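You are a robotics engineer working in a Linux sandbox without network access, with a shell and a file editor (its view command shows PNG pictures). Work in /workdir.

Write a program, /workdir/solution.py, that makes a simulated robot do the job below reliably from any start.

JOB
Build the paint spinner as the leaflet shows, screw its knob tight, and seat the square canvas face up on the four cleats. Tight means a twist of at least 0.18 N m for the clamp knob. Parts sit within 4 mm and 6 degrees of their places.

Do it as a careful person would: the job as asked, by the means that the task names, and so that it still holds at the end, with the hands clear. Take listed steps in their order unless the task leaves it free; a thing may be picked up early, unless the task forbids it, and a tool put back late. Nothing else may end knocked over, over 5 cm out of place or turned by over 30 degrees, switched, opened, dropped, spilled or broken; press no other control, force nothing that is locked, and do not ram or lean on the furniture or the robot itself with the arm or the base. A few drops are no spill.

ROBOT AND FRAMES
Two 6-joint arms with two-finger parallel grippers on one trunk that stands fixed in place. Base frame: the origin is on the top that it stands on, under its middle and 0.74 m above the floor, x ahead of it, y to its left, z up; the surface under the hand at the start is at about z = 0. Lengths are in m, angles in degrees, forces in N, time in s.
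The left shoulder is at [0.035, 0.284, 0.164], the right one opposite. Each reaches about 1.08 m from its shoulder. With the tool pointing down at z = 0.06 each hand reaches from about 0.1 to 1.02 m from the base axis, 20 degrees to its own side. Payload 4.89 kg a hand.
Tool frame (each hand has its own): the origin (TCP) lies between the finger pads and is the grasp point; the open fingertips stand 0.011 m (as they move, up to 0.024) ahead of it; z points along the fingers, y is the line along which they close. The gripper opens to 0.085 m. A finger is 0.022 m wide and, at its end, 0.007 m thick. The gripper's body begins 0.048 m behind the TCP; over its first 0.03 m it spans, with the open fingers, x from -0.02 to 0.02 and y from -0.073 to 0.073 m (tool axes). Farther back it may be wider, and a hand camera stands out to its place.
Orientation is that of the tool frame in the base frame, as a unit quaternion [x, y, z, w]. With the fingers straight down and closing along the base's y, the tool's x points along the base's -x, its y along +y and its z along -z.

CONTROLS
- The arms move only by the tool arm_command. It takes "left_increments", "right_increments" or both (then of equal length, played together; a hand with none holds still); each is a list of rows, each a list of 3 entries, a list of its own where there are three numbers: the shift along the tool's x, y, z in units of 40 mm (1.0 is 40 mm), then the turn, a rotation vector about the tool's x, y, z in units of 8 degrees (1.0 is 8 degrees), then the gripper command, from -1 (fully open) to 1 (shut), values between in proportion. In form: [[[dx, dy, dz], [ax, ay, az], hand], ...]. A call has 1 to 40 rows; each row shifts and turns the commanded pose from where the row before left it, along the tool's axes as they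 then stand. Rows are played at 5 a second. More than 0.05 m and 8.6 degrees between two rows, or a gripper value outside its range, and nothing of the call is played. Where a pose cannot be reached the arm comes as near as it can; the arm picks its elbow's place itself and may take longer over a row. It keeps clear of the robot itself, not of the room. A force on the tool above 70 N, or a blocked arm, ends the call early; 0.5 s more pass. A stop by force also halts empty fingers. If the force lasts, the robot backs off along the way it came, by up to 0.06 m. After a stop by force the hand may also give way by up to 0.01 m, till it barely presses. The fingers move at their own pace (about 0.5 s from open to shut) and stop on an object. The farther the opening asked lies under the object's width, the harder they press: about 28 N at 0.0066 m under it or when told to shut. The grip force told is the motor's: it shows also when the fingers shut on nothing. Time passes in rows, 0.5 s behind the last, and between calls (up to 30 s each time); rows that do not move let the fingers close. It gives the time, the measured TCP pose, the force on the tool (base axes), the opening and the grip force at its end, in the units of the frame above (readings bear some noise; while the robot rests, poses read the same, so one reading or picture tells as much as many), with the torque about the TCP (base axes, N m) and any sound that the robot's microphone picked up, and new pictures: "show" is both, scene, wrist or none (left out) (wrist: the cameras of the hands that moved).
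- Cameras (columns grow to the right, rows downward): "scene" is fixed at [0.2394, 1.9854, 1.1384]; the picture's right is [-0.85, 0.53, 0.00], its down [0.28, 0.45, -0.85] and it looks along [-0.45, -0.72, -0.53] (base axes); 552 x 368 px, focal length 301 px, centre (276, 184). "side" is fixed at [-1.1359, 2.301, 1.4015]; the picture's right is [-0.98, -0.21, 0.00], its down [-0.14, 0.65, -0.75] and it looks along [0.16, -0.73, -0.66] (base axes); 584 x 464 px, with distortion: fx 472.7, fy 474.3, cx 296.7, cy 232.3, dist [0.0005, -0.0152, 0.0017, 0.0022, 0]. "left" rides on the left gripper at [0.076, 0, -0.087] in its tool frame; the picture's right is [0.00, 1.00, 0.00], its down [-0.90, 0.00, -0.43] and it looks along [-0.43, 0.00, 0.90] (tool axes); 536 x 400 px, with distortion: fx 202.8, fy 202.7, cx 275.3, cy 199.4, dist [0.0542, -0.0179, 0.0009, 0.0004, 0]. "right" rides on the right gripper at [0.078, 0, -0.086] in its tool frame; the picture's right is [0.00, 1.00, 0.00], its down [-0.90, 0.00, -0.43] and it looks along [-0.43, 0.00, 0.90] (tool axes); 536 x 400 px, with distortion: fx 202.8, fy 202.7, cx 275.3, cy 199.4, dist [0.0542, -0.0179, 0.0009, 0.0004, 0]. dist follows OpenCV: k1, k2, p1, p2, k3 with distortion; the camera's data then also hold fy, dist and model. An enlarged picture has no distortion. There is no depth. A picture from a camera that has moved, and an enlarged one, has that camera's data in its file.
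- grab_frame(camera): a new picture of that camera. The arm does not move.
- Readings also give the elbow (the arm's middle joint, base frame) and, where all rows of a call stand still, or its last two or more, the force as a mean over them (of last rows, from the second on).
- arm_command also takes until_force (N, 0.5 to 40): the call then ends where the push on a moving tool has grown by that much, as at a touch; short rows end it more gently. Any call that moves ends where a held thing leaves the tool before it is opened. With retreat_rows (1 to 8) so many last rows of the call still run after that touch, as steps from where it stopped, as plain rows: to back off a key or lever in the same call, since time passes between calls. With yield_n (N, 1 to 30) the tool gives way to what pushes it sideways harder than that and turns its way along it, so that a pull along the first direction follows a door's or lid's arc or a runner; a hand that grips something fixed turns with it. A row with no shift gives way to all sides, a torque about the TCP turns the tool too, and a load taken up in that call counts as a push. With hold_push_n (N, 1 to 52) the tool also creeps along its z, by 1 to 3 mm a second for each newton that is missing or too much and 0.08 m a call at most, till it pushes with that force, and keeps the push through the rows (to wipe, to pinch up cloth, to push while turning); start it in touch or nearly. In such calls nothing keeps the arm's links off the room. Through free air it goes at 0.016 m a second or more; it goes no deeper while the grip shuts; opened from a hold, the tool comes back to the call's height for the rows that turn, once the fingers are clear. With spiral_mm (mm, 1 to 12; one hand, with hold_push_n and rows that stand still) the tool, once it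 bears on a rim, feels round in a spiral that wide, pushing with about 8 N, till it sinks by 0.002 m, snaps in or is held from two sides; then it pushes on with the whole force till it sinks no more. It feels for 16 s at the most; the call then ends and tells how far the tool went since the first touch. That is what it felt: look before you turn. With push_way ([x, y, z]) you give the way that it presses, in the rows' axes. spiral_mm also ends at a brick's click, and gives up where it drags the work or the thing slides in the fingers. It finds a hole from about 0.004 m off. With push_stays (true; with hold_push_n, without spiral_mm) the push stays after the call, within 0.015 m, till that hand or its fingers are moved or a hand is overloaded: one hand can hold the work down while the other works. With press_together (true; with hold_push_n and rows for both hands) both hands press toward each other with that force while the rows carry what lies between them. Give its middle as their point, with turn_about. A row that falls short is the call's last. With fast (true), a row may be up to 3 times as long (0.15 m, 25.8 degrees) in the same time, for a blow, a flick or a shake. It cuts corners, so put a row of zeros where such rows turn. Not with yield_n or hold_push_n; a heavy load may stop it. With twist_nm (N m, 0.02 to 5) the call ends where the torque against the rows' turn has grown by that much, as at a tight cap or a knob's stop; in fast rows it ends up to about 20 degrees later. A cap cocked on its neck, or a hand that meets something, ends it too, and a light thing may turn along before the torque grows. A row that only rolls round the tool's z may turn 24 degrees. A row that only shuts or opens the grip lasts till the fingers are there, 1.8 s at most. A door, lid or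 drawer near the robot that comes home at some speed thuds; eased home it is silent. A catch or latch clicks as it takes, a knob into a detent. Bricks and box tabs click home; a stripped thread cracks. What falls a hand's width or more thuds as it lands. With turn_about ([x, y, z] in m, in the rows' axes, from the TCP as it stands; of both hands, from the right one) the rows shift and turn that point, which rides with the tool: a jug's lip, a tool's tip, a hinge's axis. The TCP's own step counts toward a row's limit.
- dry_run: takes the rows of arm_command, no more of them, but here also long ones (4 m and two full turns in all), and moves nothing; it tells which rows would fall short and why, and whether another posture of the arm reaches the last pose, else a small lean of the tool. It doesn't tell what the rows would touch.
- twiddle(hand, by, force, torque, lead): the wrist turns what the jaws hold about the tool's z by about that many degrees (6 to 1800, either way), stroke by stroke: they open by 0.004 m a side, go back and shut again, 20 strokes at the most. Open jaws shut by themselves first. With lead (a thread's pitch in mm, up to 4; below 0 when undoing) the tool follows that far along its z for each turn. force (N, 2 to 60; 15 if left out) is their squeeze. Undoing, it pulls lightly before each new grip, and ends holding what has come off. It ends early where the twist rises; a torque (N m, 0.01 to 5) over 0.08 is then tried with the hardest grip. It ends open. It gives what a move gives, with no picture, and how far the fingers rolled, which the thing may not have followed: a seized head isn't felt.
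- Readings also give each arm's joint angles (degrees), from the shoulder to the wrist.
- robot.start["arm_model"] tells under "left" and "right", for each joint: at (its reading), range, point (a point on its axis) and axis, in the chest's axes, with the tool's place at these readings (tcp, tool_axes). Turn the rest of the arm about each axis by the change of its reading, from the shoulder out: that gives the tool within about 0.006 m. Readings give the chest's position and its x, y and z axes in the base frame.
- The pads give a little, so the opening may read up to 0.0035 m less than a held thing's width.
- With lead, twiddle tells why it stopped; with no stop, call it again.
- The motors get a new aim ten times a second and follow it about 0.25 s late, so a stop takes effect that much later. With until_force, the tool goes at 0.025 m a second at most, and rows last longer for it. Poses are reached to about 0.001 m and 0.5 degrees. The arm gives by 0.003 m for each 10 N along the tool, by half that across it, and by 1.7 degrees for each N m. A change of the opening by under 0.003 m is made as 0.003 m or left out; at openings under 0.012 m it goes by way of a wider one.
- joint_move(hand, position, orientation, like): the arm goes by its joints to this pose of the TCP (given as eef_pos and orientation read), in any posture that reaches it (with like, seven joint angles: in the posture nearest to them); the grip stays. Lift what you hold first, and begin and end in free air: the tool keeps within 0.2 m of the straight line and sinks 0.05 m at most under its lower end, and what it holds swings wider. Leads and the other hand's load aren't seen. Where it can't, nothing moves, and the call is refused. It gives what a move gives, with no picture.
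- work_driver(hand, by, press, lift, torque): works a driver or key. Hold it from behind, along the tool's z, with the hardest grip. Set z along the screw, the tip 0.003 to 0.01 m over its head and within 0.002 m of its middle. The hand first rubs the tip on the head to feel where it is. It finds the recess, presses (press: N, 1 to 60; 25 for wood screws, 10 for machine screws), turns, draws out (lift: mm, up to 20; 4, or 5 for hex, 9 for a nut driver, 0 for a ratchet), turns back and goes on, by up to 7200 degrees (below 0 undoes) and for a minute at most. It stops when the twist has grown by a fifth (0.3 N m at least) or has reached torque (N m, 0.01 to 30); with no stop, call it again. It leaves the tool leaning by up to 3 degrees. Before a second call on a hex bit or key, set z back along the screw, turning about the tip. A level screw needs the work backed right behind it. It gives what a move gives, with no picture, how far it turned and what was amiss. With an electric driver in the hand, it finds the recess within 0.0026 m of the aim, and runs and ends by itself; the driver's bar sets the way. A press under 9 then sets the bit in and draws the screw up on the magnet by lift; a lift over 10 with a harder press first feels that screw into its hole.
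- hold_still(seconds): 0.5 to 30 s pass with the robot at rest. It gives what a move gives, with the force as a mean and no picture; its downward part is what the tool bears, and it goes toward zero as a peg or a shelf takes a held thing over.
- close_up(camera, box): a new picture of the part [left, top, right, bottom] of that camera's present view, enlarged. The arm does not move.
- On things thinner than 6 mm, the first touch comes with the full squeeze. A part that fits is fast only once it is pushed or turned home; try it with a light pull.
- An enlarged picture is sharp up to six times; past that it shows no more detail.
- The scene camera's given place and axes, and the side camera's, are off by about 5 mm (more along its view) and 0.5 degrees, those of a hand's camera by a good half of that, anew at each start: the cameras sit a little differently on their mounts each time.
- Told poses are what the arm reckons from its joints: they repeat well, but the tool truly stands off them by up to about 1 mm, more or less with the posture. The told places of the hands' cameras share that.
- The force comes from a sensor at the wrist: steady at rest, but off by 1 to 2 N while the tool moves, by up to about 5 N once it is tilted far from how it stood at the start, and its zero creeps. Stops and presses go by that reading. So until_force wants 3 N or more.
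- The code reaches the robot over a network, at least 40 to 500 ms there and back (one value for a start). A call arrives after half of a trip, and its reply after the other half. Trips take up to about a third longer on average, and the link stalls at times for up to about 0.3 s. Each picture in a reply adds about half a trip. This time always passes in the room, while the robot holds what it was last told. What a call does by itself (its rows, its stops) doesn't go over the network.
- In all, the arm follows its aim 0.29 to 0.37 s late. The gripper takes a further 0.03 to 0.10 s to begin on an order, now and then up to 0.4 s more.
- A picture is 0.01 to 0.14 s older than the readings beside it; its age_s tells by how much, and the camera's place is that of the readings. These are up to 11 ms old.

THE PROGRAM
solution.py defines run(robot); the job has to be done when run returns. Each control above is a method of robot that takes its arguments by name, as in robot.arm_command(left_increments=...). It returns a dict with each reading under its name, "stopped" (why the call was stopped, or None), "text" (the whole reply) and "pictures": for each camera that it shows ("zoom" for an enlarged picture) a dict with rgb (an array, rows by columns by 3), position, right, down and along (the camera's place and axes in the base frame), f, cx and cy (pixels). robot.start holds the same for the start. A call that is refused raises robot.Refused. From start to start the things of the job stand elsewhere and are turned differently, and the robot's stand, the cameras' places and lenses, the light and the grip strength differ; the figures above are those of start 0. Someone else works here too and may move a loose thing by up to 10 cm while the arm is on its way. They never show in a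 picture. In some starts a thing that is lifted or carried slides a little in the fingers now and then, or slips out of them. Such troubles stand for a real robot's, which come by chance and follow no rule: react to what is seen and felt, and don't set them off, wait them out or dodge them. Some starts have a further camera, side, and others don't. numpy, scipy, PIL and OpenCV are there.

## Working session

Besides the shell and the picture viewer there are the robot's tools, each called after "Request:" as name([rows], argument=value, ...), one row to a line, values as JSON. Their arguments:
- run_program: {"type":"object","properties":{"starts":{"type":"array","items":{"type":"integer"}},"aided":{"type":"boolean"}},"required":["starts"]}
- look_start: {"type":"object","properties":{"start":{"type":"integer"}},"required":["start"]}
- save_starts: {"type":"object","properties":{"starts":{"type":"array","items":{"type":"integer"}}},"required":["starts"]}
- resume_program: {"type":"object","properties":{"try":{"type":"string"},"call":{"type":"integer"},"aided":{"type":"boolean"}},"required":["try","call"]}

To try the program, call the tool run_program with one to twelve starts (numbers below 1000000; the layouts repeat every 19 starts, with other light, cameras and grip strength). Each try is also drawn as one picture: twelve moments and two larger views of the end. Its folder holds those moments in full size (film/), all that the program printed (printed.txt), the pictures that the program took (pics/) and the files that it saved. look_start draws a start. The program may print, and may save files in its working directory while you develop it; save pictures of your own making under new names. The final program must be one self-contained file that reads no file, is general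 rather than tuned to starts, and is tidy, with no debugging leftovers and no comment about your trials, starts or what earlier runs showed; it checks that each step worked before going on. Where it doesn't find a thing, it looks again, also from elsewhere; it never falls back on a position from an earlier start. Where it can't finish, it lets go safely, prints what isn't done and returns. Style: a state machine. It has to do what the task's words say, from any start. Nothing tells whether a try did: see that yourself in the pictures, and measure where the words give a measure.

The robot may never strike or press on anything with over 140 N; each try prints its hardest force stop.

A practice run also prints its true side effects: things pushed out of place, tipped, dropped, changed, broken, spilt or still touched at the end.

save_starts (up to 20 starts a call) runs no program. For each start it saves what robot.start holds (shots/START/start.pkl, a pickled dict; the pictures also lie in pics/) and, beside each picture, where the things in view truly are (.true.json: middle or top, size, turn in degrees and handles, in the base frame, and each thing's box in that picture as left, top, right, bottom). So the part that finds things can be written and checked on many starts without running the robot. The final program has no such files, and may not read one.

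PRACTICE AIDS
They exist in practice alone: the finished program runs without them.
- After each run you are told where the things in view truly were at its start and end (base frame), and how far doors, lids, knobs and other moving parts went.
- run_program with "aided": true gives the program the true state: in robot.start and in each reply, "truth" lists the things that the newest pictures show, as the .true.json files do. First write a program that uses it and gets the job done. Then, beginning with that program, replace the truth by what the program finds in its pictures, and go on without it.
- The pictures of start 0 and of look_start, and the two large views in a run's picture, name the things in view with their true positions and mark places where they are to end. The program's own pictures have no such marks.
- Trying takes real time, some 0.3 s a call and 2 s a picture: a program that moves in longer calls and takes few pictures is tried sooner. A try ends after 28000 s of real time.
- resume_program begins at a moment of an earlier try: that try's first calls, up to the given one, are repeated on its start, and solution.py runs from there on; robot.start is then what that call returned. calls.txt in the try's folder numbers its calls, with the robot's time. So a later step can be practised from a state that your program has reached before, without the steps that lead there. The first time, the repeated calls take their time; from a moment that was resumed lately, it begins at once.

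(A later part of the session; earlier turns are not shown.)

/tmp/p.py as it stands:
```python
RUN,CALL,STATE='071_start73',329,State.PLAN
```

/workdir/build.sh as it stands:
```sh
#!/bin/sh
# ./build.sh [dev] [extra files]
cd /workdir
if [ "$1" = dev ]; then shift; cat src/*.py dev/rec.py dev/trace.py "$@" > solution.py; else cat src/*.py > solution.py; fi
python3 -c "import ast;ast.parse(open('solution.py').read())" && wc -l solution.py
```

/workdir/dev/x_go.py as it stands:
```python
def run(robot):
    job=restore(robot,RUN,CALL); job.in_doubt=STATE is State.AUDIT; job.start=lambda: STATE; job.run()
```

```bash
cd /workdir; cut -c1-200 runs/075_start73/log.txt | grep -v "^  *\(fit\|feel\)" | head -70; echo; sed -n 233,300p runs/071_start73/log.txt | cut -c1-220
```

```text
  #1 hold_st right {'seconds': 0.5} [0.2985, -0.0305, 0.3297] F [0.3, 0.4, -0.3] w 0.0363  
PLAN canvas #330 t740 cpu1
    plan left  cost 0.5+8.7 lean 0/90 w 17 [ 50.  38.  65. 104.  90. -40.] [  51.    6.  153.   69. -103.  -90.]
APPROACH canvas #330 t740 cpu1
    locate v0 sh 0.58  hub [326.2  -9.2  72.8] t0 y7 
    inspect v1 sh 0.89 True canvas [ 439.8 -234.4   84.4] t90 y-90 
GRASP canvas #336 t754 cpu2
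  #340 arm_com left {'until_force': 5} [0.4398, -0.2345, 0.165] F [-0.2, -0.6, 0.5] w 0.0343  
  #342 arm_com left {'until_force': 12} [0.4398, -0.2342, 0.2141] F [0.1, -0.6, -1.2] w 0.0168  
CARRY canvas #342 t766 cpu2
SET_ASIDE canvas #342 t766 cpu2
  #345 arm_com left {'until_force': 9, 'yield_n': 1.5} [0.44, -0.2333, 0.1845] F [-0.5, -0.7, -0.5] w 0.0168  
  #346 arm_com left {'until_force': 4} [0.4402, -0.2335, 0.1649] F [-0.4, -0.5, 0.7] w 0.0168 TOUCH 
RECOVER canvas #348 t777 cpu2
PLAN canvas #348 t777 cpu2
    plan left  cost 1.7+7.8 lean 14/90 w 17 [ 46.  32.  80. 123.  80. 137.] [  66.   13.  143.   66. -133.   90.]
APPROACH canvas #348 t777 cpu2
    locate v2 sh 0.57  hub [326.3  -9.2  72.8] t0 y7 
    inspect v3 sh 0.97 True canvas [ 439.6 -233.7   84.4] t90 y-89 
GRASP canvas #355 t799 cpu3
  #359 arm_com left {'until_force': 5} [0.4397, -0.2302, 0.1633] F [0.1, -0.5, 0.6] w 0.0351  
  #361 arm_com left {'until_force': 12} [0.4396, -0.23, 0.2118] F [0.3, -0.7, -1.3] w 0.0168  
CARRY canvas #361 t811 cpu3
  #363 joint_m left {'hand': 'left'} [0.3642, -0.0432, 0.5758] F [1.1, -1.3, -2.3] w 0.0168  
INSERT canvas #365 t827 cpu4
    locate v4 sh 0.67  hub [327.6  -8.7  72.8] t0 y6 
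    gauge v5 sh 0.88  canvas [326.7  -8.4 162.4] t0 y52 d [1.  0.2 0.5] r [-0.   0.3  0.3] w 16.8
CHECK canvas #385 t858 cpu4
    is_seated v6 sh 0.91 True canvas None 
AUDIT  #386 t858 cpu4
    is_seated v7 sh 0.85 True canvas None 
    locate v8 sh 0.73  hub [326.4  -9.2  72.8] t0 y7 
  #392 joint_m left {'hand': 'left'} [0.089, -0.0976, 0.3219] F [0.1, -0.2, -0.4] w 0.0273  
    under v9-12 missing 0
FINISH  #403 t916 cpu6

PLAN canvas #329 t738 cpu35
    plan left  cost 0.5+8.7 lean 0/90 w 17 [ 50.  38.  65. 104.  90. -40.] [  51.    6.  153.   69. -103.  -90.]
APPROACH canvas #329 t738 cpu35
    locate v94 sh 0.59  hub [326.1  -9.   72.8] t0 y7 
    inspect v95 sh 0.92 True canvas [ 439.9 -234.2   84.4] t90 y-90 
GRASP canvas #335 t753 cpu36
  #338 arm_com left {'until_force': 5} [0.4398, -0.2339, 0.1643] F [-0.3, -0.5, 0.4] w 0.0343  
  #340 arm_com left {'until_force': 12} [0.4395, -0.2336, 0.2134] F [-0.3, -0.3, -0.8] w 0.0172  
CARRY canvas #340 t763 cpu36
TROUBLE carry joint_move was refused: it found no way there; nothing moved
RECOVER canvas #341 t770 cpu37
  #342 hold_st right {'seconds': 1.0} [0.3633, -0.4124, 0.5247] F [0.2, 0.8, -0.6] w 0.0363  
CARRY canvas #342 t772 cpu37
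TROUBLE carry joint_move was refused: it found no way there; nothing moved
RECOVER canvas #342 t772 cpu37
  #343 hold_st right {'seconds': 1.0} [0.3633, -0.4124, 0.5247] F [-0.1, 0.5, -0.9] w 0.0363  
CARRY canvas #343 t774 cpu37
TROUBLE carry joint_move was refused: it found no way there; nothing moved
RECOVER canvas #343 t774 cpu37
  #344 hold_st right {'seconds': 1.0} [0.3633, -0.4124, 0.5247] F [0.2, 0.8, -0.6] w 0.0363  
SET_ASIDE canvas #344 t776 cpu37
  #347 arm_com left {'until_force': 9, 'yield_n': 1.5} [0.4398, -0.2332, 0.1836] F [-0.4, -0.8, -0.1] w 0.0168  
  #348 arm_com left {'until_force': 4} [0.4397, -0.233, 0.1649] F [-0.4, -0.4, 1.6] w 0.0168 TOUCH 
RECOVER canvas #350 t791 cpu37
PLAN canvas #350 t791 cpu37
    plan left  cost 1.7+7.8 lean 14/90 w 17 [ 46.  32.  80. 123.  80. 137.] [  66.   13.  143.   66. -133.   90.]
APPROACH canvas #350 t791 cpu38
    locate v96 sh 0.57  hub [326.2  -9.3  72.8] t0 y7 
    inspect v97 sh 0.97 True canvas [ 439.1 -233.3   84.4] t90 y-91 
GRASP canvas #357 t813 cpu39
  #360 arm_com left {'until_force': 5} [0.439, -0.2301, 0.1634] F [0.4, -0.6, 0.3] w 0.0351  
  #362 arm_com left {'until_force': 12} [0.4393, -0.2299, 0.2134] F [0.7, -0.4, -1.4] w 0.0172  
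CARRY canvas #362 t824 cpu39
  #364 joint_m left {'hand': 'left'} [0.2586, -0.189, 0.5489] F [0.7, -1.5, -2.1] w 0.0172  
INSERT canvas #366 t840 cpu40
    locate v98 sh 0.70  hub [327.5  -8.7  72.8] t0 y6 
    gauge v99 sh 0.90  canvas [325.9  -9.7 161.3] t1 y52 d [0.5 0.3 0.6] r [ 0.1  0.3 -0.1] w 16.8
      feel [261.8  37.  134.5] [ 2.44 -4.25 -1.06]
      feel [261.8  37.  134.5] [ 2.43 -4.27 -1.07]
      feel [261.9  37.  133.4] [ 2.34 -3.55 -0.54]
      feel [261.8  37.1 132.3] [ 2.69 -3.68 -0.66]
      feel [261.6  37.1 130.9] [ 2.54 -3.7  -0.69]
      feel [261.8  37.1 129.6] [ 2.96 -3.9  -0.58]
      feel [261.8  37.1 129.6] [ 2.99 -3.87 -0.59]
      feel [262.   37.2 128.4] [ 2.71 -3.75 -1.08]
      feel [261.8  36.8 127.1] [ 2.48 -4.06 -0.64]
      feel [261.8  37.1 125.9] [ 2.5  -3.95 -0.72]
      feel [261.5  36.3 125.5] [ 2.78 -3.45 -0.76]
      feel [261.8  36.2 124.6] [ 2.55 -4.06 -0.63]
      feel [261.5  36.3 123. ] [ 2.62 -3.94 -0.52]
      feel [261.6  36.6 121.9] [ 2.02 -3.28  0.52]
      feel [261.3  36.7 121.4] [ 1.57 -2.63  2.98]
CHECK canvas #387 t873 cpu40
    is_seated v100 sh 0.93 True canvas None 
AUDIT  #388 t873 cpu40
    is_seated v101 sh 0.86 True canvas None 
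    locate v102 sh 0.70  hub [326.7  -9.9  72.8] t0 y7 
  #393 joint_m left {'hand': 'left'} [-0.2756, 0.137, 0.277] F [-2.0, -0.4, 0.3] w 0.0273  
  #397 arm_com right {} [0.2509, 0.0355, 0.271] F [0.3, -0.4, -0.4] w 0.0363  ['right hand out of reach, approached as far as the arm can: row 18 (row 18: the arm would meet the other arm; short by 0.007 m and 4.0 degree
TROUBLE audit a pose is out of reach
RECOVER  #397 t904 cpu41
  #398 arm_com right {} [0.2509, 0.0354, 0.2711] F [0.5, -0.5, -0.5] w 0.0363  ['right hand out of reach, approached as far as the arm can: row 1 (row 1: the arm would meet the other arm; short by 0.025 m and 2.0 degrees
TROUBLE recover a pose is out of reach
RECOVER  #398 t905 cpu41
  #399 arm_com right {} [0.2509, 0.0354, 0.2711] F [0.0, -0.6, -0.5] w 0.0363  ['right hand out of reach, approached as far as the arm can: row 1 (row 1: the arm would meet the other arm; short by 0.025 m and 2.0 degrees
TROUBLE recover a pose is out of reach
RECOVER  #399 t906 cpu41
  #400 arm_com right {} [0.2509, 0.0354, 0.2711] F [0.4, -0.2, -0.5] w 0.0363  ['right hand out of reach, approached as far as the arm can: row 1 (row 1: the arm would meet the other arm; short by 0.025 m and 2.0 degrees
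```

```bash
cd /workdir; cat src/b_arm.py; cat dev/trace.py
```

```text
# -------------------------------------------------------------------------------------------- arms

FULL_OPENING = 0.085
JOINTS = (0, 1, 3, 4, 5, 6)         # of the seven that are told, the third does not move


def fingertip_reach(opening):
    """How far the fingertips stand ahead of the TCP; they swing forward as they close."""
    return float(np.interp(opening, (0, 0.015, 0.03, 0.045, 0.06, 0.072, 0.085),
                           (0.024, 0.0243, 0.0237, 0.022, 0.0192, 0.016, 0.0112)))


class Kinematics:
    """Closed-form model of one six-joint arm, with its lengths taken from the robot's arm model."""

    def __init__(self, model, chest):
        points, axes = np.array(model["point"]) + chest, np.array(model["axis"])
        across = axes[1]
        self.side = -np.sign(axes[0][2])
        self.base = points[0]
        self.upper = norm(np.cross(points[3] - points[1], across))
        self.fore = norm(np.cross(points[4] - points[3], across))
        self.offset = abs((points[5] - points[0]) @ across)
        self.wrist = abs((points[6] - points[5]) @ axes[5])
        self.hand = abs((np.array(model["tcp"]) + chest - points[5]) @ axes[6])
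        self.limits = np.array(model["range"])[list(JOINTS)]

    def _plane(self, swivel):
        ahead = heading(-self.side * swivel)
        return ahead, self.side * np.array([ahead[1], -ahead[0], 0.0])

    def _chain(self, q):
        ahead, inward = self._plane(q[0])
        lift, bend, pitch, roll = np.radians([q[1], q[1] + q[2], q[1] + q[2] - q[3], q[4]])
        elbow = self.base + self.upper * (np.cos(lift) * UP + np.sin(lift) * ahead)
        wrist = elbow + self.fore * (np.cos(bend) * UP + np.sin(bend) * ahead)
        link = np.cos(pitch) * ahead - np.sin(pitch) * UP
        along = np.cos(roll) * inward - np.sin(roll) * (np.cos(pitch) * UP + np.sin(pitch) * ahead)
        return inward, elbow, wrist, link, along

    def forward(self, q):
        inward, _, wrist, link, along = self._chain(q)
        x = turn(-self.side * q[5] * along) @ -link
        position = wrist + self.offset * inward + self.wrist * link + self.hand * along
        return pose(position, np.column_stack([x, np.cross(along, x), along]))

    def solve(self, tool, branch=1, margin=4.0):
        """Joint angles with the elbow up and the fifth joint of the sign `branch`, or None."""
        along = tool[:3, 2]
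        centre = tool[:3, 3] - self.hand * along - self.base
        radius = norm(centre[:2])
        if radius < self.offset + 0.03:
            return None
        swivel = wrap(-self.side * azimuth_of(centre) - np.degrees(np.arcsin(self.offset / radius)))
        ahead, inward = self._plane(swivel)
        pitch = np.arctan2(-branch * along @ ahead, -branch * along[2])
        link = np.cos(pitch) * ahead - np.sin(pitch) * UP
        wrist = centre - self.wrist * link
        out, up = wrist @ ahead, wrist[2]
        cosine = (out ** 2 + up ** 2 - self.upper ** 2 - self.fore ** 2) / (2 * self.upper * self.fore)
        if abs(cosine) > 0.985:
            return None
        bend = np.arccos(cosine)
        lift = np.arctan2(out, up) - np.arctan2(self.fore * np.sin(bend), self.upper + self.fore * cosine)
        roll = branch * np.arccos(np.clip(along @ inward, -1, 1))
        last = -self.side * np.arctan2(link @ tool[:3, 1], -link @ tool[:3, 0])
        q = np.r_[swivel, np.degrees([lift, bend, lift + bend - pitch, roll, last])]
        q[3] = self.limits[3, 0] + (q[3] - self.limits[3, 0]) % 360
        within = np.all(q > self.limits[:, 0] + margin) and np.all(q < self.limits[:, 1] - margin)
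        return q if within else None

    def spheres(self, q):
        """The links as rows of (x, y, z, radius): those up to the elbow, and those beyond it."""
        inward, elbow, wrist, link, along = self._chain(q)
        second = wrist + self.offset * inward
        third = second + self.wrist * link

        def rods(*ends):
            return np.vstack([np.c_[np.linspace(a, b, n), np.full(n, r)] for a, b, n, r in ends])

        inner = rods((self.base * (1, 1, 0), self.base + 0.02 * UP, 5, 0.068),
                     (self.base, self.base + 0.16 * inward, 5, 0.064),
                     (self.base + 0.138 * inward, elbow + 0.138 * inward, 11, 0.054),
                     (elbow, elbow + 0.16 * inward, 4, 0.064))
        outer = rods((elbow, wrist, 11, 0.045), (wrist - 0.02 * inward, second, 5, 0.043),
                     (second - 0.025 * link, third, 4, 0.043), (third - 0.025 * along, third + 0.14 * along, 6, 0.043))
        return inner, outer


class Arm:
    """One arm: its readings, the pose that it was last told, and its basic moves."""

    def __init__(self, rig, name):
        self.rig, self.name = rig, name
        start = rig.robot.start
        self.model = Kinematics(start["arm_model"][name], np.array(start["chest position"]))
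        self.aim = self.tool
        self.opening = self.width
        self.load = None            # the part in the fingers
        self.grip = None            # its pose in the tool frame
        self.camera = Camera(self, start["pictures"][name])

    def _reading(self, key):
        return self.rig.readings[f"{self.name}_{key}"]

    @property
    def tool(self):
        return pose(self._reading("eef_pos"), Rotation.from_quat(self._reading("orientation")).as_matrix())

    @property
    def joints(self):
        return np.array(self._reading("joint angles"))[list(JOINTS)]

    @property
    def branch(self):
        return 1 if self.joints[4] >= 0 else -1

    @property
    def force(self):
        return np.array(self.rig.readings.get(f"{self.name}_mean force", self._reading("contact_force")))

    @property
    def width(self):
        return self._reading("width")

    @property
    def other(self):
        return next(arm for arm in self.rig.arms if arm is not self)

    def rows(self, poses):
        jaws = float(np.clip(1 - 2 * self.opening / FULL_OPENING, -1, 1))
        steps = [inverse(a) @ b for a, b in zip([self.aim] + poses, poses)]
        return [[(s[:3, 3] / 0.04).tolist(), (turn_vector(s[:3, :3]) / 8).tolist(), jaws] for s in steps]

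    def move(self, *waypoints, step=0.03, **options):
        """Goes straight from waypoint to waypoint; tells whether something stopped the tool."""
        return self.rig.play({self: divide([self.aim, *waypoints], step)}, **options)

    def glide(self, *waypoints, step=0.03):
        """A move through free air, which nothing should stop."""
        if self.move(*waypoints, step=step):
            raise Trouble(f"the {self.name} arm was stopped on its way")
        self._rein_in(0.001, 0.5)

    def _rein_in(self, slack, angle_slack):
        """Keeps the reckoned aim within the given slack of where the tool is read to be."""
        shift = self.tool[:3, 3] - self.aim[:3, 3]
        spin = turn_vector(self.tool[:3, :3] @ self.aim[:3, :3].T)
        shift, spin = shift * (np.abs(shift) > slack), spin * (np.abs(spin) > angle_slack)
        shift, spin = shift - 0.3 * slack * np.sign(shift), spin - 0.3 * angle_slack * np.sign(spin)
        self.aim = pose(self.aim[:3, 3] + shift, turn(spin) @ self.aim[:3, :3])
        return bool(shift.any() or spin.any())

    def settle(self, goal, step=0.015):
        """Goes to a pose in free air as exactly as the arm's steps allow."""
        for _ in range(3):
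            if self.move(goal, goal, goal, step=step):
                raise Trouble(f"the {self.name} arm was stopped on its way")
            if not self._rein_in(0.00065, 0.4):
                break

    def swing_to(self, tool, joints):
        """Goes by the joints, as it must where the wrist passes through its straight posture."""
        reply = self.rig.call("joint_move", hand=self.name, position=tool[:3, 3].tolist(),
                              orientation=Rotation.from_matrix(tool[:3, :3]).as_quat().tolist(),
                              like=np.insert(joints, 2, 0.0).tolist())
        self.aim = self.tool
        self.check_load()
        if reply["stopped"]:
            raise Trouble(f"the {self.name} arm was stopped on its way")

    def jaws(self, opening):
        self.opening = opening
        self.move(self.aim)

    def feel(self, goal):
        """Takes one small step and gives the force that bears on the tool once it rests."""
        self.move(*[goal] * 5)
        return self.force

    @contextlib.contextmanager
    def as_if_holding(self, part, grip):
        self.load, self.grip = part, grip
        try:
            yield
        finally:
            self.load = None

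    def check_load(self):
        if self.load is not None and self.width < 0.004:
            raise Trouble(f"the {self.load.name} slipped out of the fingers")


class Rig:
    """The robot with its newest readings."""

    def __init__(self, robot):
        self.robot = robot
        self.readings = robot.start
        self.left, self.right = self.arms = [Arm(self, "left"), Arm(self, "right")]

    def call(self, control, **arguments):
        try:
            reply = getattr(self.robot, control)(**arguments)
        except self.robot.Refused as refusal:
            raise Balked(f"{control} was refused: {refusal}") from None
        if "left_eef_pos" in reply:
            self.readings = reply
            for arm in self.arms:
                if arm.load:
                    arm.load.pose = arm.tool @ arm.grip
        return reply

    def play(self, paths, **options):
        """Moves each arm through its poses, both in step; tells whether something stopped them."""
        for start in range(0, max(map(len, paths.values())), 40):
            chunks = {arm: path[start:start + 40] for arm, path in paths.items()}
            rows = {f"{arm.name}_increments": arm.rows(chunk) for arm, chunk in chunks.items()}
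            reply = self.call("arm_command", **rows, **options)
            short = "out of reach" in reply["text"]
            for arm, chunk in chunks.items():
                arm.aim = arm.tool if reply["stopped"] or short or "yield_n" in options else chunk[-1]
                arm.check_load()
            if short:
                raise Balked("a pose is out of reach")
            if reply["stopped"]:
                return True
        return False


class Pair:
    """Both hands, shut and with their cameras outward, moved like one tool midway between their fingertips."""

    # A hand's tool frame, as seen from its fingertips' inner edge
    HAND = pose(rotation=turn((0, -10, 0))) @ pose((0.011, 0, -fingertip_reach(0)))

    def __init__(self, arms, aim, spread):
        self.sides = dict(zip(arms, np.copysign(1, aim[1, 1]) * np.array([1, -1])))
        self.rig, self.aim, self.spread = arms[0].rig, aim, spread

    def hands(self, tool, spread):
        return {arm: tool @ upright((0, side * spread / 2, 0), 90 * side) @ self.HAND
                for arm, side in self.sides.items()}

    @property
    def tool(self):
        return shifted(self.aim, np.mean([(arm.tool - arm.aim)[:3, 3] for arm in self.sides], axis=0))

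    @property
    def squeeze(self):
        return sum(side * arm.force for arm, side in self.sides.items()) @ self.aim[:3, 1] / 2

    def _play(self, tools, spreads, **options):
        hands = [self.hands(tool, spread) for tool, spread in zip(tools, spreads)]
        try:
            return self.rig.play({arm: [hand[arm] for hand in hands] for arm in self.sides}, **options)
        finally:
            tips = [arm.aim @ inverse(self.HAND) @ upright((0, 0, 0), -90 * side) for arm, side in self.sides.items()]
            across = tips[1][:3, 3] - tips[0][:3, 3]
            self.aim, self.spread = shifted(tips[0], across / 2), norm(across)

    def spread_to(self, spread):
        self._play([self.aim] * 12, np.linspace(self.spread, spread, 12))

    def move(self, *waypoints, step, **options):
        tools = divide([self.aim, *waypoints], step)
        return self._play(tools, [self.spread] * len(tools), **options)

    def glide(self, *waypoints, step=0.008):
        if self.move(*waypoints, step=step):
            raise Trouble("the arms were stopped on their way")

    def feel(self, goal):
        self.glide(*[goal] * 5)
        return sum(arm.force for arm in self.sides)

NAMES={'foot':'spinner foot','bearing':'thrust bearing','hub':'spinner hub','washer':'brass washer','knob':'clamp knob','cleat':'canvas cleat','canvas':'square canvas'}
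FITS=[]; EV=open('events.pkl','wb')
_fit=Fit.__init__
def fit_init(self,*a,**k): _fit(self,*a,**k); FITS.append(self.share)
Fit.__init__=fit_init
def vs(part):
    if part.pose is None: return part.name+' None'
    L=[t for t in TRUTH.get('last',[]) if t['name']==NAMES.get(part.name,part.name)]
    o='%s %s t%.0f y%.0f'%(part.name,(part.middle*1e3).round(1),tilt_of(part.pose),yaw_of(part.pose))
    if L:
        t=min(L,key=lambda t:norm(t['centre']-part.middle)); o+=' | err %s t%s y%s'%(((part.middle-t['centre'])*1e3).round(1),t['tilt'],t['yaw'])
    return o
def snap(sc,arms): return dict(board=sc.board.pose,poses=[p.pose for p in sc.parts],seats={sc.parts.index(p):s for p,s in sc.seats.items()},spinner=sc.spinner,arms={a.name:dict(corr=a.camera.correction,tool=a.tool,aim=a.aim,q=a.joints,width=a.width,load=a.load and sc.parts.index(a.load),grip=a.grip) for a in arms})
def wrap_look(name):
    f=getattr(Lookout,name); static=isinstance(Lookout.__dict__[name],staticmethod)
    def g(self,*a,**k):
        TAG[0]=name; del FITS[:]; sc=self.scene; r='EXC'; n0=NV[0]; before=snap(sc,self.arms)
        part=next((x for x in a if x in sc.parts),None)
        if name=='gauge': part=a[0].load; g0=a[0].grip
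        if name in('locate','calibrate'): part=sc.hub if sc.hub in sc.seats else sc.foot
        try: r=f(*a,**k) if static else f(self,*a,**k); return r
        finally:
            x=''
            if name=='gauge': x='d %s r %s w %.1f'%(((apply(a[0].grip,part.shape.middle)-apply(g0,part.shape.middle))*1e3).round(1),turn_vector(a[0].grip[:3,:3]@g0[:3,:3].T).round(1),a[0].width*1e3)
            if part: log('   ',name,'v%d'%(NV[0]-1),'sh %.2f'%max(FITS+[0]),r if isinstance(r,(bool,np.bool_,str)) else '',vs(part),x)
            pickle.dump(dict(kind=name,v0=n0,v1=NV[0],part=part and sc.parts.index(part),before=before,after=snap(sc,self.arms),share=max(FITS+[0]),result=r if isinstance(r,(bool,np.bool_,str)) else None),EV); EV.flush()
    setattr(Lookout,name,g)
for n in('sweep','calibrate','inspect','gauge','locate','is_seated'): wrap_look(n)
def wrap_state(name):
    f=getattr(Job,name)
    def g(self):
        log(name.upper(),self.to_do[0].shape.name if self.to_do else '','#%d'%NC[0],'t%.0f'%self.rig.readings['time_s'],'cpu%.0f'%time.process_time())
        pickle.dump(dict(kind=name.upper(),call=NC[0],done=[LEAFLET.index(s) for s in self.done],origin=self.origin,before=snap(self.scene,self.rig.arms)),EV); EV.flush()
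        try: r=f(self)
        except Trouble as t: log('TROUBLE',name,t); raise
        except Exception: log(traceback.format_exc()); raise
        if name=='plan' and r is State.APPROACH: log('    plan',self.arm.name,'detour' if self.detour else '','cost %.1f+%.1f lean %d/%d w %d'%(self.pick.cost,self.put.cost,lean_of(self.pick.there.tool),lean_of(self.put.there.tool),self.grasp_plan.width*1e3),self.pick.there.q.round(),self.put.there.q.round())
        if name=='survey': log('    ',[(p.name,None if p.pose is None else ((p.middle*1e3).round().astype(int).tolist(),int(tilt_of(p.pose)))) for p in self.scene.parts if p not in self.scene.seats])
        return r
    setattr(Job,name,g)
for s in State:
    if s not in(State.END,State.DECIDE): wrap_state(s.name.lower())
_mc=Lookout.missing_cleats
def missing_cleats(self):
    TAG[0]='under'; n=NV[0]; m=_mc(self); log('    under v%d-%d missing %d'%(n,NV[0]-1,len(m))); return m
Lookout.missing_cleats=missing_cleats
_feel=Arm.feel
def feel(self,goal):
    f=_feel(self,goal); log('      feel',(self.tool[:3,3]*1e3).round(1),f); return f
Arm.feel=feel
_fh=Lookout.find_hole
def find_hole(self,arm,goal):
    TAG[0]='hole'; del FITS[:]; g=_fh(self,arm,goal); log('    hole v%d'%(NV[0]-1),'sh %.2f'%max(FITS),(g[:3,3]*1e3).round(1),'moved',((g-goal)[:2,3]*1e3).round(1),'out',unit((goal-self.scene.spinner)[:2,3]).round(2)); return g
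Lookout.find_hole=find_hole
_pp=Pair._play
def pplay(self,t,s,**k):
    r=_pp(self,t,s,**k); log('      pair feel' if len(t)==5 else '      pair',(self.tool[:3,3]*1e3).round(1),'sp %.1f real %.1f sq %.1f'%(self.spread*1e3,norm(np.subtract(*[a.tool[:3,3] for a in self.sides]))*1e3,self.squeeze),[a.force.tolist() for a in self.sides],[(t['centre'],t['tilt'],t['yaw']) for t in TRUTH.get('last',[]) if t['name']=='square canvas'] if 0 else ''); return r
Pair._play=pplay
_ic=Lookout.inspect_fallen_canvas
def ic(self,arms):
    TAG[0]='canvas'; del FITS[:]; r=_ic(self,arms); log('    inspect_canvas v%d'%(NV[0]-1),'sh %.2f'%FITS[-1],r,vs(self.scene.canvas)); return r
Lookout.inspect_fallen_canvas=ic
```

```bash
cd /workdir; ls runs | tail -3; cat src/g_plan.py
```

```text
073_start85
074_start85
075_start73


# ---------------------------------------------------------------------------------------- planning

FAR = 0.03                          # gaps wider than this need not be known
TRAVEL_FLOOR = 0.085                # the hands travel above every loose part
HAND_SPHERES = np.array([(0, side * y, z, r) for side in (-1, 1)
                         for y, z, r in ((30, 0, 30), (38, -40, 38), (33, -80, 42))]
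                        + [(82, 0, -98, 26), (50, 0, -118, 22), (-33, 0, -100, 36)]) * MM
PARKS = [np.array([swivel, lift, bend, lift + bend, 90.0, -15.0])
         for swivel in (-25, -50, -75, -105, 10, 45, 80) for lift, bend in ((-22, 80), (-36, 100), (-18, 50))]
SIDEWAYS_EXIT = 0.035               # how far the fingers draw back off the canvas before they rise
CLASPS = [pose(CANVAS.middle + (along, 0, 0), tool_down(0, pitch))       # of the pair of hands, in the canvas's frame
          for along, pitch in ((0, 0), (0.025, 0), (0, 25), (0.025, -25))]
CLASP_HOVER = pose(-0.12 * UP)              # from where the pair comes in
CLASP_HEIGHT = 0.165                        # at which it is carried, over the cleats
CLASP_OPEN, CLASP_SHUT = 0.17, 0.143       # the pair's spread; the arms give by what the canvas is wider
OVERLOOKS = ((0.22, 20), (0.28, 20), (0.28, 0), (0.3, 40))       # distance from the spinner, pitch
UNDERLOOKS = ((0.2, 52), (0.2, 64), (0.28, 52), (0.2, 42))       # from here the cleats show under the canvas


class Space:
    """A set of things to keep clear of."""

    def __init__(self, things):
        solids = [(solid, thing.pose) for thing in things for solid in thing.shape.solids]
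        self.planes = [solid.planes @ inverse(place) for solid, place in solids]
        corners = [apply(place, solid.corners) for solid, place in solids]
        self.low = np.reshape([points.min(0) for points in corners], (-1, 3))
        self.high = np.reshape([points.max(0) for points in corners], (-1, 3))

    def gap(self, points, radii=0.0):
        radii = np.broadcast_to(radii, len(points))
        gap, pad = FAR, FAR + radii.max()
        for k in np.flatnonzero(np.all((self.low < points.max(0) + pad) & (self.high > points.min(0) - pad), axis=1)):
            near = np.all((points > self.low[k] - pad) & (points < self.high[k] + pad), axis=1)
            if near.any():
                distances = (points[near] @ self.planes[k][:, :3].T + self.planes[k][:, 3]).max(1)
                gap = min(gap, (distances - radii[near]).min())
        return gap


def sphere_gap(a, b):
    return (cdist(a[:, :3], b[:, :3]) - a[:, 3:] - b[:, 3]).min()


def hand_points(tool, opening):
    return apply(tool, np.vstack([fingers_at(tool, opening).shape.skin, WRIST.skin]))


class Posture:
    """An arm at certain joint angles, as spheres."""

    def __init__(self, arm, q):
        self.arm, self.q, self.tool = arm, q, arm.model.forward(q)
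        self.branch = 1 if q[4] >= 0 else -1
        self.inner, self.outer = arm.model.spheres(q)
        self.hand = np.c_[apply(self.tool, HAND_SPHERES[:, :3]), HAND_SPHERES[:, 3]]
        self.spheres = np.vstack([self.inner, self.outer, self.hand])

    @staticmethod
    def at(arm, tool, branch=1):
        """The posture for a pose of the tool, or None if there is none that steers well."""
        q = arm.model.solve(tool, branch)
        return Posture(arm, q) if q is not None and 11 < abs(q[4]) < 165 else None

    @staticmethod
    def of(arm):
        return Posture.at(arm, arm.aim, arm.branch) or Posture(arm, arm.joints)

    def shifted(self, by):
        return Posture.at(self.arm, shifted(self.tool, by), self.branch)

    def room(self, space):
        """How far the links keep clear of the space, and the arm of itself."""
        links = np.vstack([self.inner[10:], self.outer])
        return min(sphere_gap(np.vstack([self.outer[9:], self.hand]), self.inner[:21]) - 0.018,
                   sphere_gap(np.vstack([self.outer[-4:], self.hand]), self.outer[:9]),
                   space.gap(links[:, :3], links[:, 3]))

    @property
    def base_slack(self):
        """By how much the hand is farther from both arms' bases than the robot insists on."""
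        return min(sphere_gap(self.hand, self.inner[:5] * (1, side, 1, 1)) for side in (1, -1)) - 0.035

    def lifted(self, height):
        """The tool's pose so much higher, and drawn away from an arm's base if it is too near one."""
        base = self.arm.model.base * (1, self.arm.model.side * np.sign(self.tool[1, 3]), 1)
        away = heading(azimuth_of(self.tool[:3, 3] - base))
        return shifted(self.tool, height * (UP + 1.5 * away * (self.base_slack < 0)))

    def is_clear(self, space):
        return self.room(space) > 0.012

    def meets(self, other, margin=0.024):
        return sphere_gap(self.spheres, other.spheres) < margin

    @property
    def eye(self):
        return apply(self.tool, self.arm.camera.mount[:3, 3])

    def sight(self, point, radius):
        """Spheres that fill the camera's view of so much around a point."""
        return np.c_[np.linspace(self.eye, point, 8), np.linspace(0, radius, 8)]

    def steps_to(self, other):
        return max(np.abs(other.q - self.q).max() / 6, norm(other.tool[:3, 3] - self.tool[:3, 3]) / 0.028)

    @property
    def strain(self):
        """How awkward it is: near a joint's limit, folded up, stretched out, singular or across."""
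        bend, wrist, roll = self.q[2], abs(self.q[4]), abs(self.q[5])
        return (max(bend - 143, 0) / 10 + max(55 - bend, 0) / 25 + max(30 - wrist, wrist - 150, 0) / 8
                + max(roll - 140, 0) / 20 + roll / 600 + 3 * max(-self.arm.model.side * self.tool[1, 3] - 0.1, 0))


class Router:
    """Finds the way of an arm, with what it holds, from one pose in free air to another."""

    chance = np.random.default_rng(0)

    def __init__(self, scene, arm):
        self.arm = arm
        self.balks = [balk for balk in scene.balks if balk[0].arm is arm]
        self.space = Space(scene.obstacles(arm.load))
        self.load = apply(arm.grip, arm.load.shape.skin) if arm.load else np.zeros((1, 3))

    def body(self, tool):
        return np.vstack([hand_points(tool, self.arm.width), apply(tool, self.load)])

    def load_spheres(self, posture):
        return np.insert(apply(posture.tool, self.load[::7]), 3, 0.02, axis=1)

    def steps_from_balks(self, posture, other):
        return min((max(posture.steps_to(own), other.steps_to(others)) for own, others in self.balks), default=np.inf)

    def slacks(self, posture, other):
        """By how much each gap is wider than a travelling arm needs; the first two are to the robot."""
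        yield sphere_gap(posture.spheres, other.spheres) - 0.021
        yield sphere_gap(self.load_spheres(posture), np.vstack([other.spheres, posture.inner, posture.outer[:16]]))
        yield posture.base_slack
        yield 0.03 * min(self.steps_from_balks(posture, other) - 4, 1)
        yield posture.room(self.space) - 0.01
        body = self.body(posture.tool)
        yield body[:, 2].min() - TRAVEL_FLOOR
        yield self.space.gap(body) - 0.018

    def has_room(self, posture, other):
        slack = min(itertools.islice(self.slacks(posture, other), 2))
        return slack > 0.002 and self.steps_from_balks(posture, other) > 1

    def viewpoint(self, tool):
        """The posture for a place to look from, if there is room for it."""
        posture = Posture.at(self.arm, tool)
        return posture if posture and posture.is_clear(self.space) and self.space.gap(self.body(tool)) > 0.015 else None

    def stops(self, start, goal):
        """Postures by way of which the arm might go: over both ends, and scattered between them."""
        for end, height in itertools.product((start, goal), (0.03, 0.06, 0.1, 0.15, 0.22)):
            yield end.shifted(height * UP)
            yield end.shifted(0.5 * height * UP + self.chance.normal(0, 0.05, 3))
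            yield end.shifted(0.2 * height * UP + self.chance.normal(0, 0.03, 3))
        for spread in np.linspace(5, 40, 60):
            q = self.chance.normal(start.q + (goal.q - start.q) * self.chance.uniform(0, 1, 6), spread)
            q[3] = q[1] + q[2] + self.chance.normal(0, spread)
            yield Posture.at(self.arm, shifted(self.arm.model.forward(q), 0.06 * UP), np.sign(q[4]))

    def route(self, start, goal, other):
        """Postures that lead from start to goal past the other arm's posture, or None."""
        ends = [(end, np.fromiter(self.slacks(end, other), float) - MM) for end in (start, goal)]

        def allows(posture):
            """Close to an end the gaps may be as narrow as they are there."""
            least = np.min([slacks + 0.5 * max(np.abs(posture.hand - end.hand)[:, :2].max() - 0.015, 0)
                            for end, slacks in ends], axis=0).clip(max=0)
            return (self.arm.model.solve(posture.tool, posture.branch) is not None
                    and all(slack > bound for slack, bound in zip(self.slacks(posture, other), least)))

        def leg(a, b):
            angles = np.linspace(a.q, b.q, int(a.steps_to(b)) + 2)
            coarse_to_fine = sorted(range(1, len(angles) - 1), key=lambda k: k % 3)
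            if all(allows(Posture(self.arm, angles[k])) for k in coarse_to_fine):
                return [Posture(self.arm, q) for q in angles]
            return None

        direct = leg(start, goal)
        if direct:
            return direct
        ahead = [goal] + [stop for stop in self.stops(start, goal) if stop and allows(stop)]
        ways, way, length = [], [start], 0.0
        while goal in ahead:
            ways += [(length + way[-1].steps_to(stop) + 2, stop, way) for stop in ahead]
            ways.sort(key=lambda option: -option[0] - option[1].steps_to(goal))
            onward = None
            while not onward:
                if not ways:
                    return None
                length, stop, way = ways.pop()
                onward = stop in ahead and leg(way[-1], stop)
            way = way + onward
            ahead.remove(stop)
        return way


class Hold(NamedTuple):
    """A way to hold a part, in millimetres in its frame."""
    width: float
    height: float                   # of the point between the pads
    lowest: float                   # how low the fingertips may go
    pitches: tuple                  # how far the hand may lean from the part's axis
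    cost: float = 0.0
    along: float = 0.0              # where along an arm
    depth: float = 10.0             # how far the fingertips go past the point at most


SHALLOW, STEEP = (0, 10, 20, 30, 40, 50), (0, 10, 20, 30, 40, 50, 60, 75, 90, 105, 120)
ARM_HOLDS = [Hold(22, 6, 1.8, SHALLOW[:3], cost, side * x)
             for side in (-1, 1) for x, cost in ((43, 0), (58, 1), (79, 3))]
HOLDS = {BEARING: [Hold(31, 5, 1.8, SHALLOW)], KNOB: [Hold(35, 10, 2.5, SHALLOW)],
         WASHER: [Hold(31, 2, -2, SHALLOW), Hold(31, 3, 1.2, SHALLOW, 2)],
         HUB: [Hold(58, 29, 17, STEEP), Hold(8, 53, 44, STEEP, 1.5)], LOWER_ARM: ARM_HOLDS, UPPER_ARM: ARM_HOLDS,
         CLEAT: [Hold(27, 36.3, 23, STEEP), Hold(27, 36.3, 23, STEEP, 0.8, depth=5), Hold(10, 43, 39.3, SHALLOW, 2.5)]}


class Grasp(NamedTuple):
    tool: np.ndarray                # in the part's frame
    width: float
    cost: float
    leeway: float = 0.003           # by how much the fingers may close otherwise than to the width


def grasp_at(point, closing, fingers, depth, width, cost, aside=0.0):
    """The grasp that has this point between the pads, `depth` behind the fingertips."""
    axes = np.column_stack([np.cross(closing, fingers), closing, fingers])
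    return Grasp(pose(point - axes @ (aside, 0, fingertip_reach(width) - depth), axes), width, cost)


def corner_offset(pitch):
    """Leaning fingers hold a low thing so far off their middle, toward their lowest corner."""
    return -np.sign(pitch) * np.interp(abs(pitch), (0, 20, 30, 40), (0, 5, 5.5, 8.5))


def grasps(part):
    """The grasps in which a part keeps its pose as the fingers close."""
    if part.shape is CANVAS and is_face_down(part.pose):
        return [grasp_at(0.065 * bar + 0.005 * UP, side * bar, turn(pitch * bar) @ UP, 0, 0.02, 0)
                for bar in map(heading, range(0, 360, 90)) for side in (-1, 1) for pitch in (-45, -30, 30, 45)]
    if part.shape is CANVAS:
        top = max((heading(a) for a in range(0, 360, 90)), key=lambda way: part.pose[2, :3] @ way)
        return [grasp_at(CANVAS.middle + 0.065 * top + along * np.cross(UP, top), side * UP,
                         turn((0, 0, lean)) @ -top, 0.009, 0.017, abs(lean) / 40 + 30 * abs(along))
                for lean in range(-45, 46, 15) for side in (-1, 1) for along in (0, -0.015, 0.015)]
    level = azimuth_of(np.cross(part.pose[2, :3], UP))
    azimuths = (-90, 90) if part.shape in ARMS else level + np.arange(0, 360, 15)
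    found = []
    for hold, azimuth in itertools.product(HOLDS[part.shape], azimuths):
        for pitch in sorted({side * pitch for pitch in hold.pitches for side in (-1, 1)}):
            room, lean = hold.height - hold.lowest, np.radians(abs(pitch))
            aside = corner_offset(pitch) * (room < 10)
            depth = min((room - (11 - abs(aside)) * np.sin(lean)) / max(np.cos(lean), 0.01), hold.depth)
            if depth > 0:
                found.append(grasp_at(np.array([hold.along, 0, hold.height]) * MM, heading(azimuth),
                                      turn(pitch * heading(azimuth)) @ -UP, depth * MM, hold.width * MM,
                                      hold.cost + abs(pitch) / (15 if room < 10 else 60), aside * MM))
    return found


def pinches(part):
    """Rough grasps from any side, close to the ground, good for moving a part out of a tight spot."""
    azimuths = yaw_of(part.pose) + np.arange(0, 360, 180 if part.shape in ARMS else 20)
    found = []
    for azimuth, pitch, roll in itertools.product(azimuths, range(-45, 46, 15), (0, -12, 12)):
        axes = turn(roll * heading(azimuth)) @ tool_down(azimuth, pitch)
        across = (part.corners - part.middle) @ axes[:, 1]
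        grasp = grasp_at(part.middle + axes[:, 1] * (across.max() + across.min()) / 2, axes[:, 1], axes[:, 2], 0,
                         np.ptp(across), abs(roll) / 6 + 50 * np.ptp(across), corner_offset(pitch) * MM)
        lowest = min(fingers_at(grasp.tool, grasp.width + spare).corners[:, 2].min() for spare in (-0.015, 0.009))
        tool = shifted(grasp.tool, UP * (part.corners[:, 2].min() + 0.002 - lowest))
        found.append(grasp._replace(tool=inverse(part.pose) @ tool, leeway=grasp.width - 0.007))
    return [grasp for grasp in found if grasp.width < 0.075]


def lean_of(tool):
    return angle_between(tool[:3, 2], -UP)


def lean_cost(tool):
    lean = lean_of(tool)
    return lean / 25 + (lean / 45) ** 2


def handiest(goals, tool):
    """Those goals of a part at which the hand, standing so in the part's frame, leans least."""
    steepness = -np.array(goals)[:, 2, :3] @ tool[:3, 2]
    return list(itertools.compress(goals, steepness > steepness.max() - 0.01))


class Reach(NamedTuple):
    """How a hand comes in to a pose: from `hover` straight to `there`, with its fingers so far apart."""
    cost: float
    there: Posture
    hover: Posture
    opening: float


class Planner:
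    """Chooses the arm, the grasp and the postures with which to take a part to one of some goals."""

    def __init__(self, scene, part, shunned=()):
        self.scene, self.part, self.shunned = scene, part, shunned
        self.everything = Space(scene.obstacles(part))
        self.fixed = Space([scene.room, scene.board] + [thing for thing in scene.seats if thing is not part])
        self.loose = Space([scene.mast, scene.leaflets] + scene.known(part, *scene.seats))
        self.screens = [scene.mast, scene.leaflets] + scene.known(part, *scene.seats)

    def reach(self, arm, tool, back, openings, branch=1):
        postures = [Posture.at(arm, shifted(tool, k * back), branch) for k in (0, 1)]
        if not all(posture and posture.is_clear(self.everything) for posture in postures) or postures[1].base_slack < 0:
            return None
        cost = max(p.strain for p in postures) + lean_cost(tool)
        cost += sum(3 for hand, old in self.shunned if hand is arm and is_near(old, tool, 0.04, 25))
        options = []
        for rank, opening in enumerate(openings):
            points = hand_points(tool, opening)
            gap = min(self.loose.gap(points + k * back) for k in (0, 0.3, 0.65, 1))
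            if gap > 0.003 and min(self.fixed.gap(points + k * back) for k in (0, 0.5, 1)) > 0.001:
                options.append(Reach(cost + 0.7 * rank + 4 * max(1 - gap / 0.014, 0) ** 2, *postures, opening))
                if gap > 0.009:
                    break
        if not options:
            return None
        above = postures[1].shifted(0.07 * UP) or postures[1]
        for rank, park in enumerate(self.scene.parks[arm.other]):
            gap = min(sphere_gap(posture.spheres, park.spheres) for posture in (above, *postures))
            if gap > 0.024:
                best = min(options, key=lambda option: option.cost)
                return best._replace(cost=best.cost + 0.5 * (rank > 0) + (gap < 0.034))
        return None

    def sees(self, reach, point):
        return not any(screen.hides([point], reach.hover.eye, 0.008)
                       for screen in self.screens if screen.distance([point])[0] > 0.009)

    def pick(self, arm, grasp):
        tool = self.part.pose @ grasp.tool
        if lean_of(tool) > 62 or not Posture.at(arm, tool) or self.fixed.gap(hand_points(tool, grasp.width)) < 0.3 * MM:
            return None
        tip = apply(tool, (0, 0, fingertip_reach(grasp.width)))
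        rise = self.part.corners[:, 2].max() - tip[2] + 0.03
        openings = [min(grasp.width + spare, FULL_OPENING) for spare in (0.018, 0.009)]
        for way in [UP] + [-tool[:3, 2]] * (lean_of(tool) > 5):
            reach = self.reach(arm, tool, way * rise / max(way[2], 0.7), openings)
            if reach and abs(way @ tool[:3, 1]) < 0.12:
                return reach._replace(cost=reach.cost + grasp.cost + 5 * (not self.sees(reach, self.part.middle)))
        return None

    def put(self, arm, grip, width, goals, rise, budget=np.inf):
        """The best way to bring the part, held at `grip`, down onto one of the goals."""
        goals = handiest(goals, inverse(grip))
        tools = [goal @ inverse(grip) for goal in goals]
        level_canvas = self.part.shape is CANVAS and is_face_up(goals[0])
        branches = (1, -1) if level_canvas else (1,)
        options = [(self.skew_cost(goal, tool), Posture.at(arm, tool, branch))
                   for goal, tool in zip(goals, tools) for branch in branches if self.skew_cost(goal, tool) < budget]
        best = None
        for skew, posture in sorted((o for o in options if o[1]), key=lambda o: round(o[0] + o[1].strain, 1)):
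            if skew + posture.strain + lean_cost(posture.tool) + 0.1 > budget:
                break
            reach = self.reach(arm, posture.tool, rise * UP, [width + 0.01], posture.branch)
            if reach and skew + reach.cost < budget and (not level_canvas or self.watch_posts(reach)):
                budget = skew + reach.cost
                best = reach._replace(cost=budget)
        return best

    def viewpoints(self, stances):
        """Postures in which a hand's camera faces the spinner from these distances and pitches, the best first."""
        found = []
        for arm in self.scene.parks:
            router = Router(self.scene, arm)
            for (rank, (distance, pitch)), yaw in itertools.product(enumerate(stances), range(0, 360, 20)):
                posture = router.viewpoint(pose(self.scene.top, tool_down(yaw, pitch)) @ pose((-0.042, 0, -distance)))
                if posture:
                    found.append((0.5 * rank + posture.strain, posture))
        return [posture for _, posture in sorted(found, key=lambda option: option[0])]

    def overlooks(self):
        return self.viewpoints(OVERLOOKS)

    def beside(self, put):
        """Where the hand that has put the canvas down draws back to, before it rises."""
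        tool = put.there.tool @ pose(-SIDEWAYS_EXIT * UP)
        return self.reach(put.there.arm, tool, 0.04 * UP, [put.opening], put.there.branch)

    def watch_posts(self, put):
        """Where the other hand can watch while this one puts the canvas down."""
        away = self.beside(put)
        busy = away and np.vstack([posture.spheres for posture in (put.there, put.hover, away.there, away.hover)])
        return [post for post in self.overlooks if away and post.arm is not put.there.arm
                and sphere_gap(post.sight(self.scene.top, 0.07)[:-2], busy) > 0
                and sphere_gap(post.spheres, busy) > 0.03]

    def skew_cost(self, goal, tool):
        """A cleat is aimed best with the fingers closing along the cross's arm, which swings aside but cannot slide."""
        askew = abs(wrap(azimuth_of(goal[:3, 3] - self.scene.spinner[:3, 3]) - azimuth_of(tool[:3, 1]), 180))
        return max(askew - 8, 0) / 15 if self.part.shape is CLEAT else 0.0

    def transfer(self, choice, goals, rise, budget):
        """The grasp of this choice and the two reaches that cost least, or None."""
        ends = [(grasp, handiest(goals, grasp.tool)[0] @ grasp.tool) for grasp in choice if goals]
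        options = [(grasp.cost + lean_cost(self.part.pose @ grasp.tool) + lean_cost(end), grasp)
                   for grasp, end in ends if lean_of(end) < 92]
        best = None
        for least, grasp in sorted(options, key=lambda option: option[0]):
            if least + 0.4 > budget:
                break
            for arm in self.scene.parks:
                pick = self.pick(arm, grasp)
                put = pick and self.put(arm, inverse(grasp.tool), grasp.width, goals, rise, budget - pick.cost)
                if put:
                    best, budget = (grasp, pick, put), pick.cost + put.cost
        return best

    def stations(self):
        """Ways for one hand to come over the knob while the other straddles an end of the cross, the best first."""
        spinner, options = self.scene.spinner, []
        over_knob = apply(spinner, (0, 0, 0.092 + fingertip_reach(0.035)))
        for arm in self.scene.parks:
            rolls = [pose(over_knob, tool_down(yaw)) for yaw in range(0, 360, 20)]
            workers = list(filter(None, (self.reach(arm, tool, 0.07 * UP, [0.05]) for tool in rolls)))
            swept = [worker.there.shifted(z * UP) for worker in workers for z in (-0.008, 0.03, 0.07)]
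            for azimuth, pitch, lean in itertools.product(range(0, 360, 90), (35, 45, 60), range(-30, 31, 15)):
                end = spinner @ pose(0.107 * heading(azimuth) + 0.072 * UP, turn(azimuth * UP) @ turn((lean, 0, 0)))
                tool = end @ pose(-0.005 * UP, tool_down(180, pitch)) @ pose(-0.023 * UP)
                helper = workers and self.reach(arm.other, tool, -0.05 * tool[:3, 2], [0.045])
                if not helper:
                    continue
                gap = min(sphere_gap(helper.there.spheres, posture.spheres) for posture in swept if posture)
                free = [worker for worker in workers if not helper.hover.meets(worker.hover)]
                if gap > 0.005 and free:
                    worker = min(free, key=lambda worker: worker.cost)
                    options.append((worker.cost + helper.cost + abs(lean) / 15 + 2 * (gap < 0.02), worker, helper))
        return [option[1:] for option in sorted(options, key=lambda option: option[0])]

    def pair_postures(self, pair, tool, spread):
        """The postures of both arms for this pose of the pair, if there is room for them."""
        postures = [Posture.at(arm, hand) for arm, hand in pair.hands(tool, spread).items()]
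        fit = all(posture and posture.is_clear(self.everything)
                  and self.everything.gap(hand_points(posture.tool, 0)) > 0.002 for posture in postures)
        return postures if fit and not postures[0].meets(postures[1]) else None

    def hoists(self, goals):
        """Ways for both hands to carry the canvas face up to one of the goals: the pair, and its waypoints."""
        def has_access(tool):
            way_out = divide([tool, tool, tool @ CLASP_HOVER], 0.04)
            return all(self.pair_postures(pair, place, CLASP_OPEN) for place in way_out)

        def is_free(tool):
            return (self.everything.gap(apply(tool @ inverse(clasp), CANVAS.skin)) > 0.001
                    and self.pair_postures(pair, tool, CLASP_SHUT))

        away = unit((self.part.middle - self.scene.top) * (1, 1, 0))
        for clasp, start, out in itertools.product(CLASPS, quarter_turns(self.part.pose), (0, 0.06, 0.12)):
            pair = Pair(list(self.scene.parks), start @ clasp, CLASP_OPEN)
            ends = sorted((goal @ clasp for goal in goals), key=lambda end: -end[:3, 1] @ start[:3, 1])
            for end in filter(has_access, ends[:len(ends) // 2]) if has_access(pair.aim) else ():
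                lifted = shifted(pair.aim, 0.016 * UP)
                drawn = shifted(lifted, out * away)
                raised, over = (shifted(tool, (CLASP_HEIGHT - tool[2, 3]) * UP) for tool in (drawn, end))
                waypoints = [lifted, drawn, raised, over, shifted(end, 0.014 * UP)]
                if all(map(is_free, divide(waypoints, 0.02))):
                    yield pair, waypoints + [end]
                    break
```

```bash
cd /workdir; echo "RUN,CALL,STATE='071_start73',388,State.AUDIT" > /tmp/p.py; ./build.sh dev dev/resume.py /tmp/p.py dev/x_go.py
```

```text
2670 solution.py
```

Request:
resume_program(try="071_start73", call=388)

```text
start 73: the program ran to its end; ended at 1009 s after 41 calls; force stops 0; side effects: none; picture: runs/076_start73/film.png
truly, at the start (base frame, m): spinner foot middle [0.325, -0.009, 0.037], turned 101.0 degrees; spinner hub middle [0.213, 0.374, 0.039], turned -114.0 degrees; lower arm middle [0.345, 0.28, 0.015], turned -90.0 degrees; upper arm middle [0.439, 0.299, 0.015], turned -63.0 degrees; canvas cleat middle [0.402, -0.204, 0.033], turned 96.0 degrees; canvas cleat middle [0.481, -0.295, 0.033], turned 21.0 degrees; canvas cleat middle [0.388, -0.308, 0.033], turned -63.0 degrees; canvas cleat middle [0.335, -0.372, 0.033], turned 39.0 degrees; square canvas middle [0.44, -0.235, 0.085], turned -90.0 degrees; clamp knob middle [0.083, -0.09, 0.008], turned -152.0 degrees; spinner leaflet middle [0.637, 0.017, 0.133], turned -90.0 degrees; spinner board middle [0.355, 0.015, 0.017], turned -90.0 degrees
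truly, at the end (base frame, m): spinner foot middle [0.325, -0.009, 0.037], turned 101.0 degrees; thrust bearing middle [0.325, -0.009, 0.038], turned -137.0 degrees; spinner hub middle [0.325, -0.009, 0.073], turned 6.0 degrees; lower arm middle [0.325, -0.009, 0.081], turned 6.0 degrees; upper arm middle [0.325, -0.009, 0.081], turned -83.0 degrees; brass washer middle [0.326, -0.009, 0.089], turned -52.0 degrees; canvas cleat middle [0.394, -0.002, 0.1], turned 12.0 degrees; canvas cleat middle [0.317, 0.059, 0.1], turned 37.0 degrees; canvas cleat middle [0.257, -0.017, 0.1], turned -156.0 degrees; canvas cleat middle [0.335, -0.078, 0.1], turned 21.0 degrees; square canvas middle [0.326, -0.01, 0.122], turned 52.0 degrees; clamp knob middle [0.325, -0.009, 0.099], turned -170.0 degrees
AUDIT: a pose is out of reach
AUDIT: a pose is out of reach
The spinner is built, its knob is tight and the canvas is seated.
```

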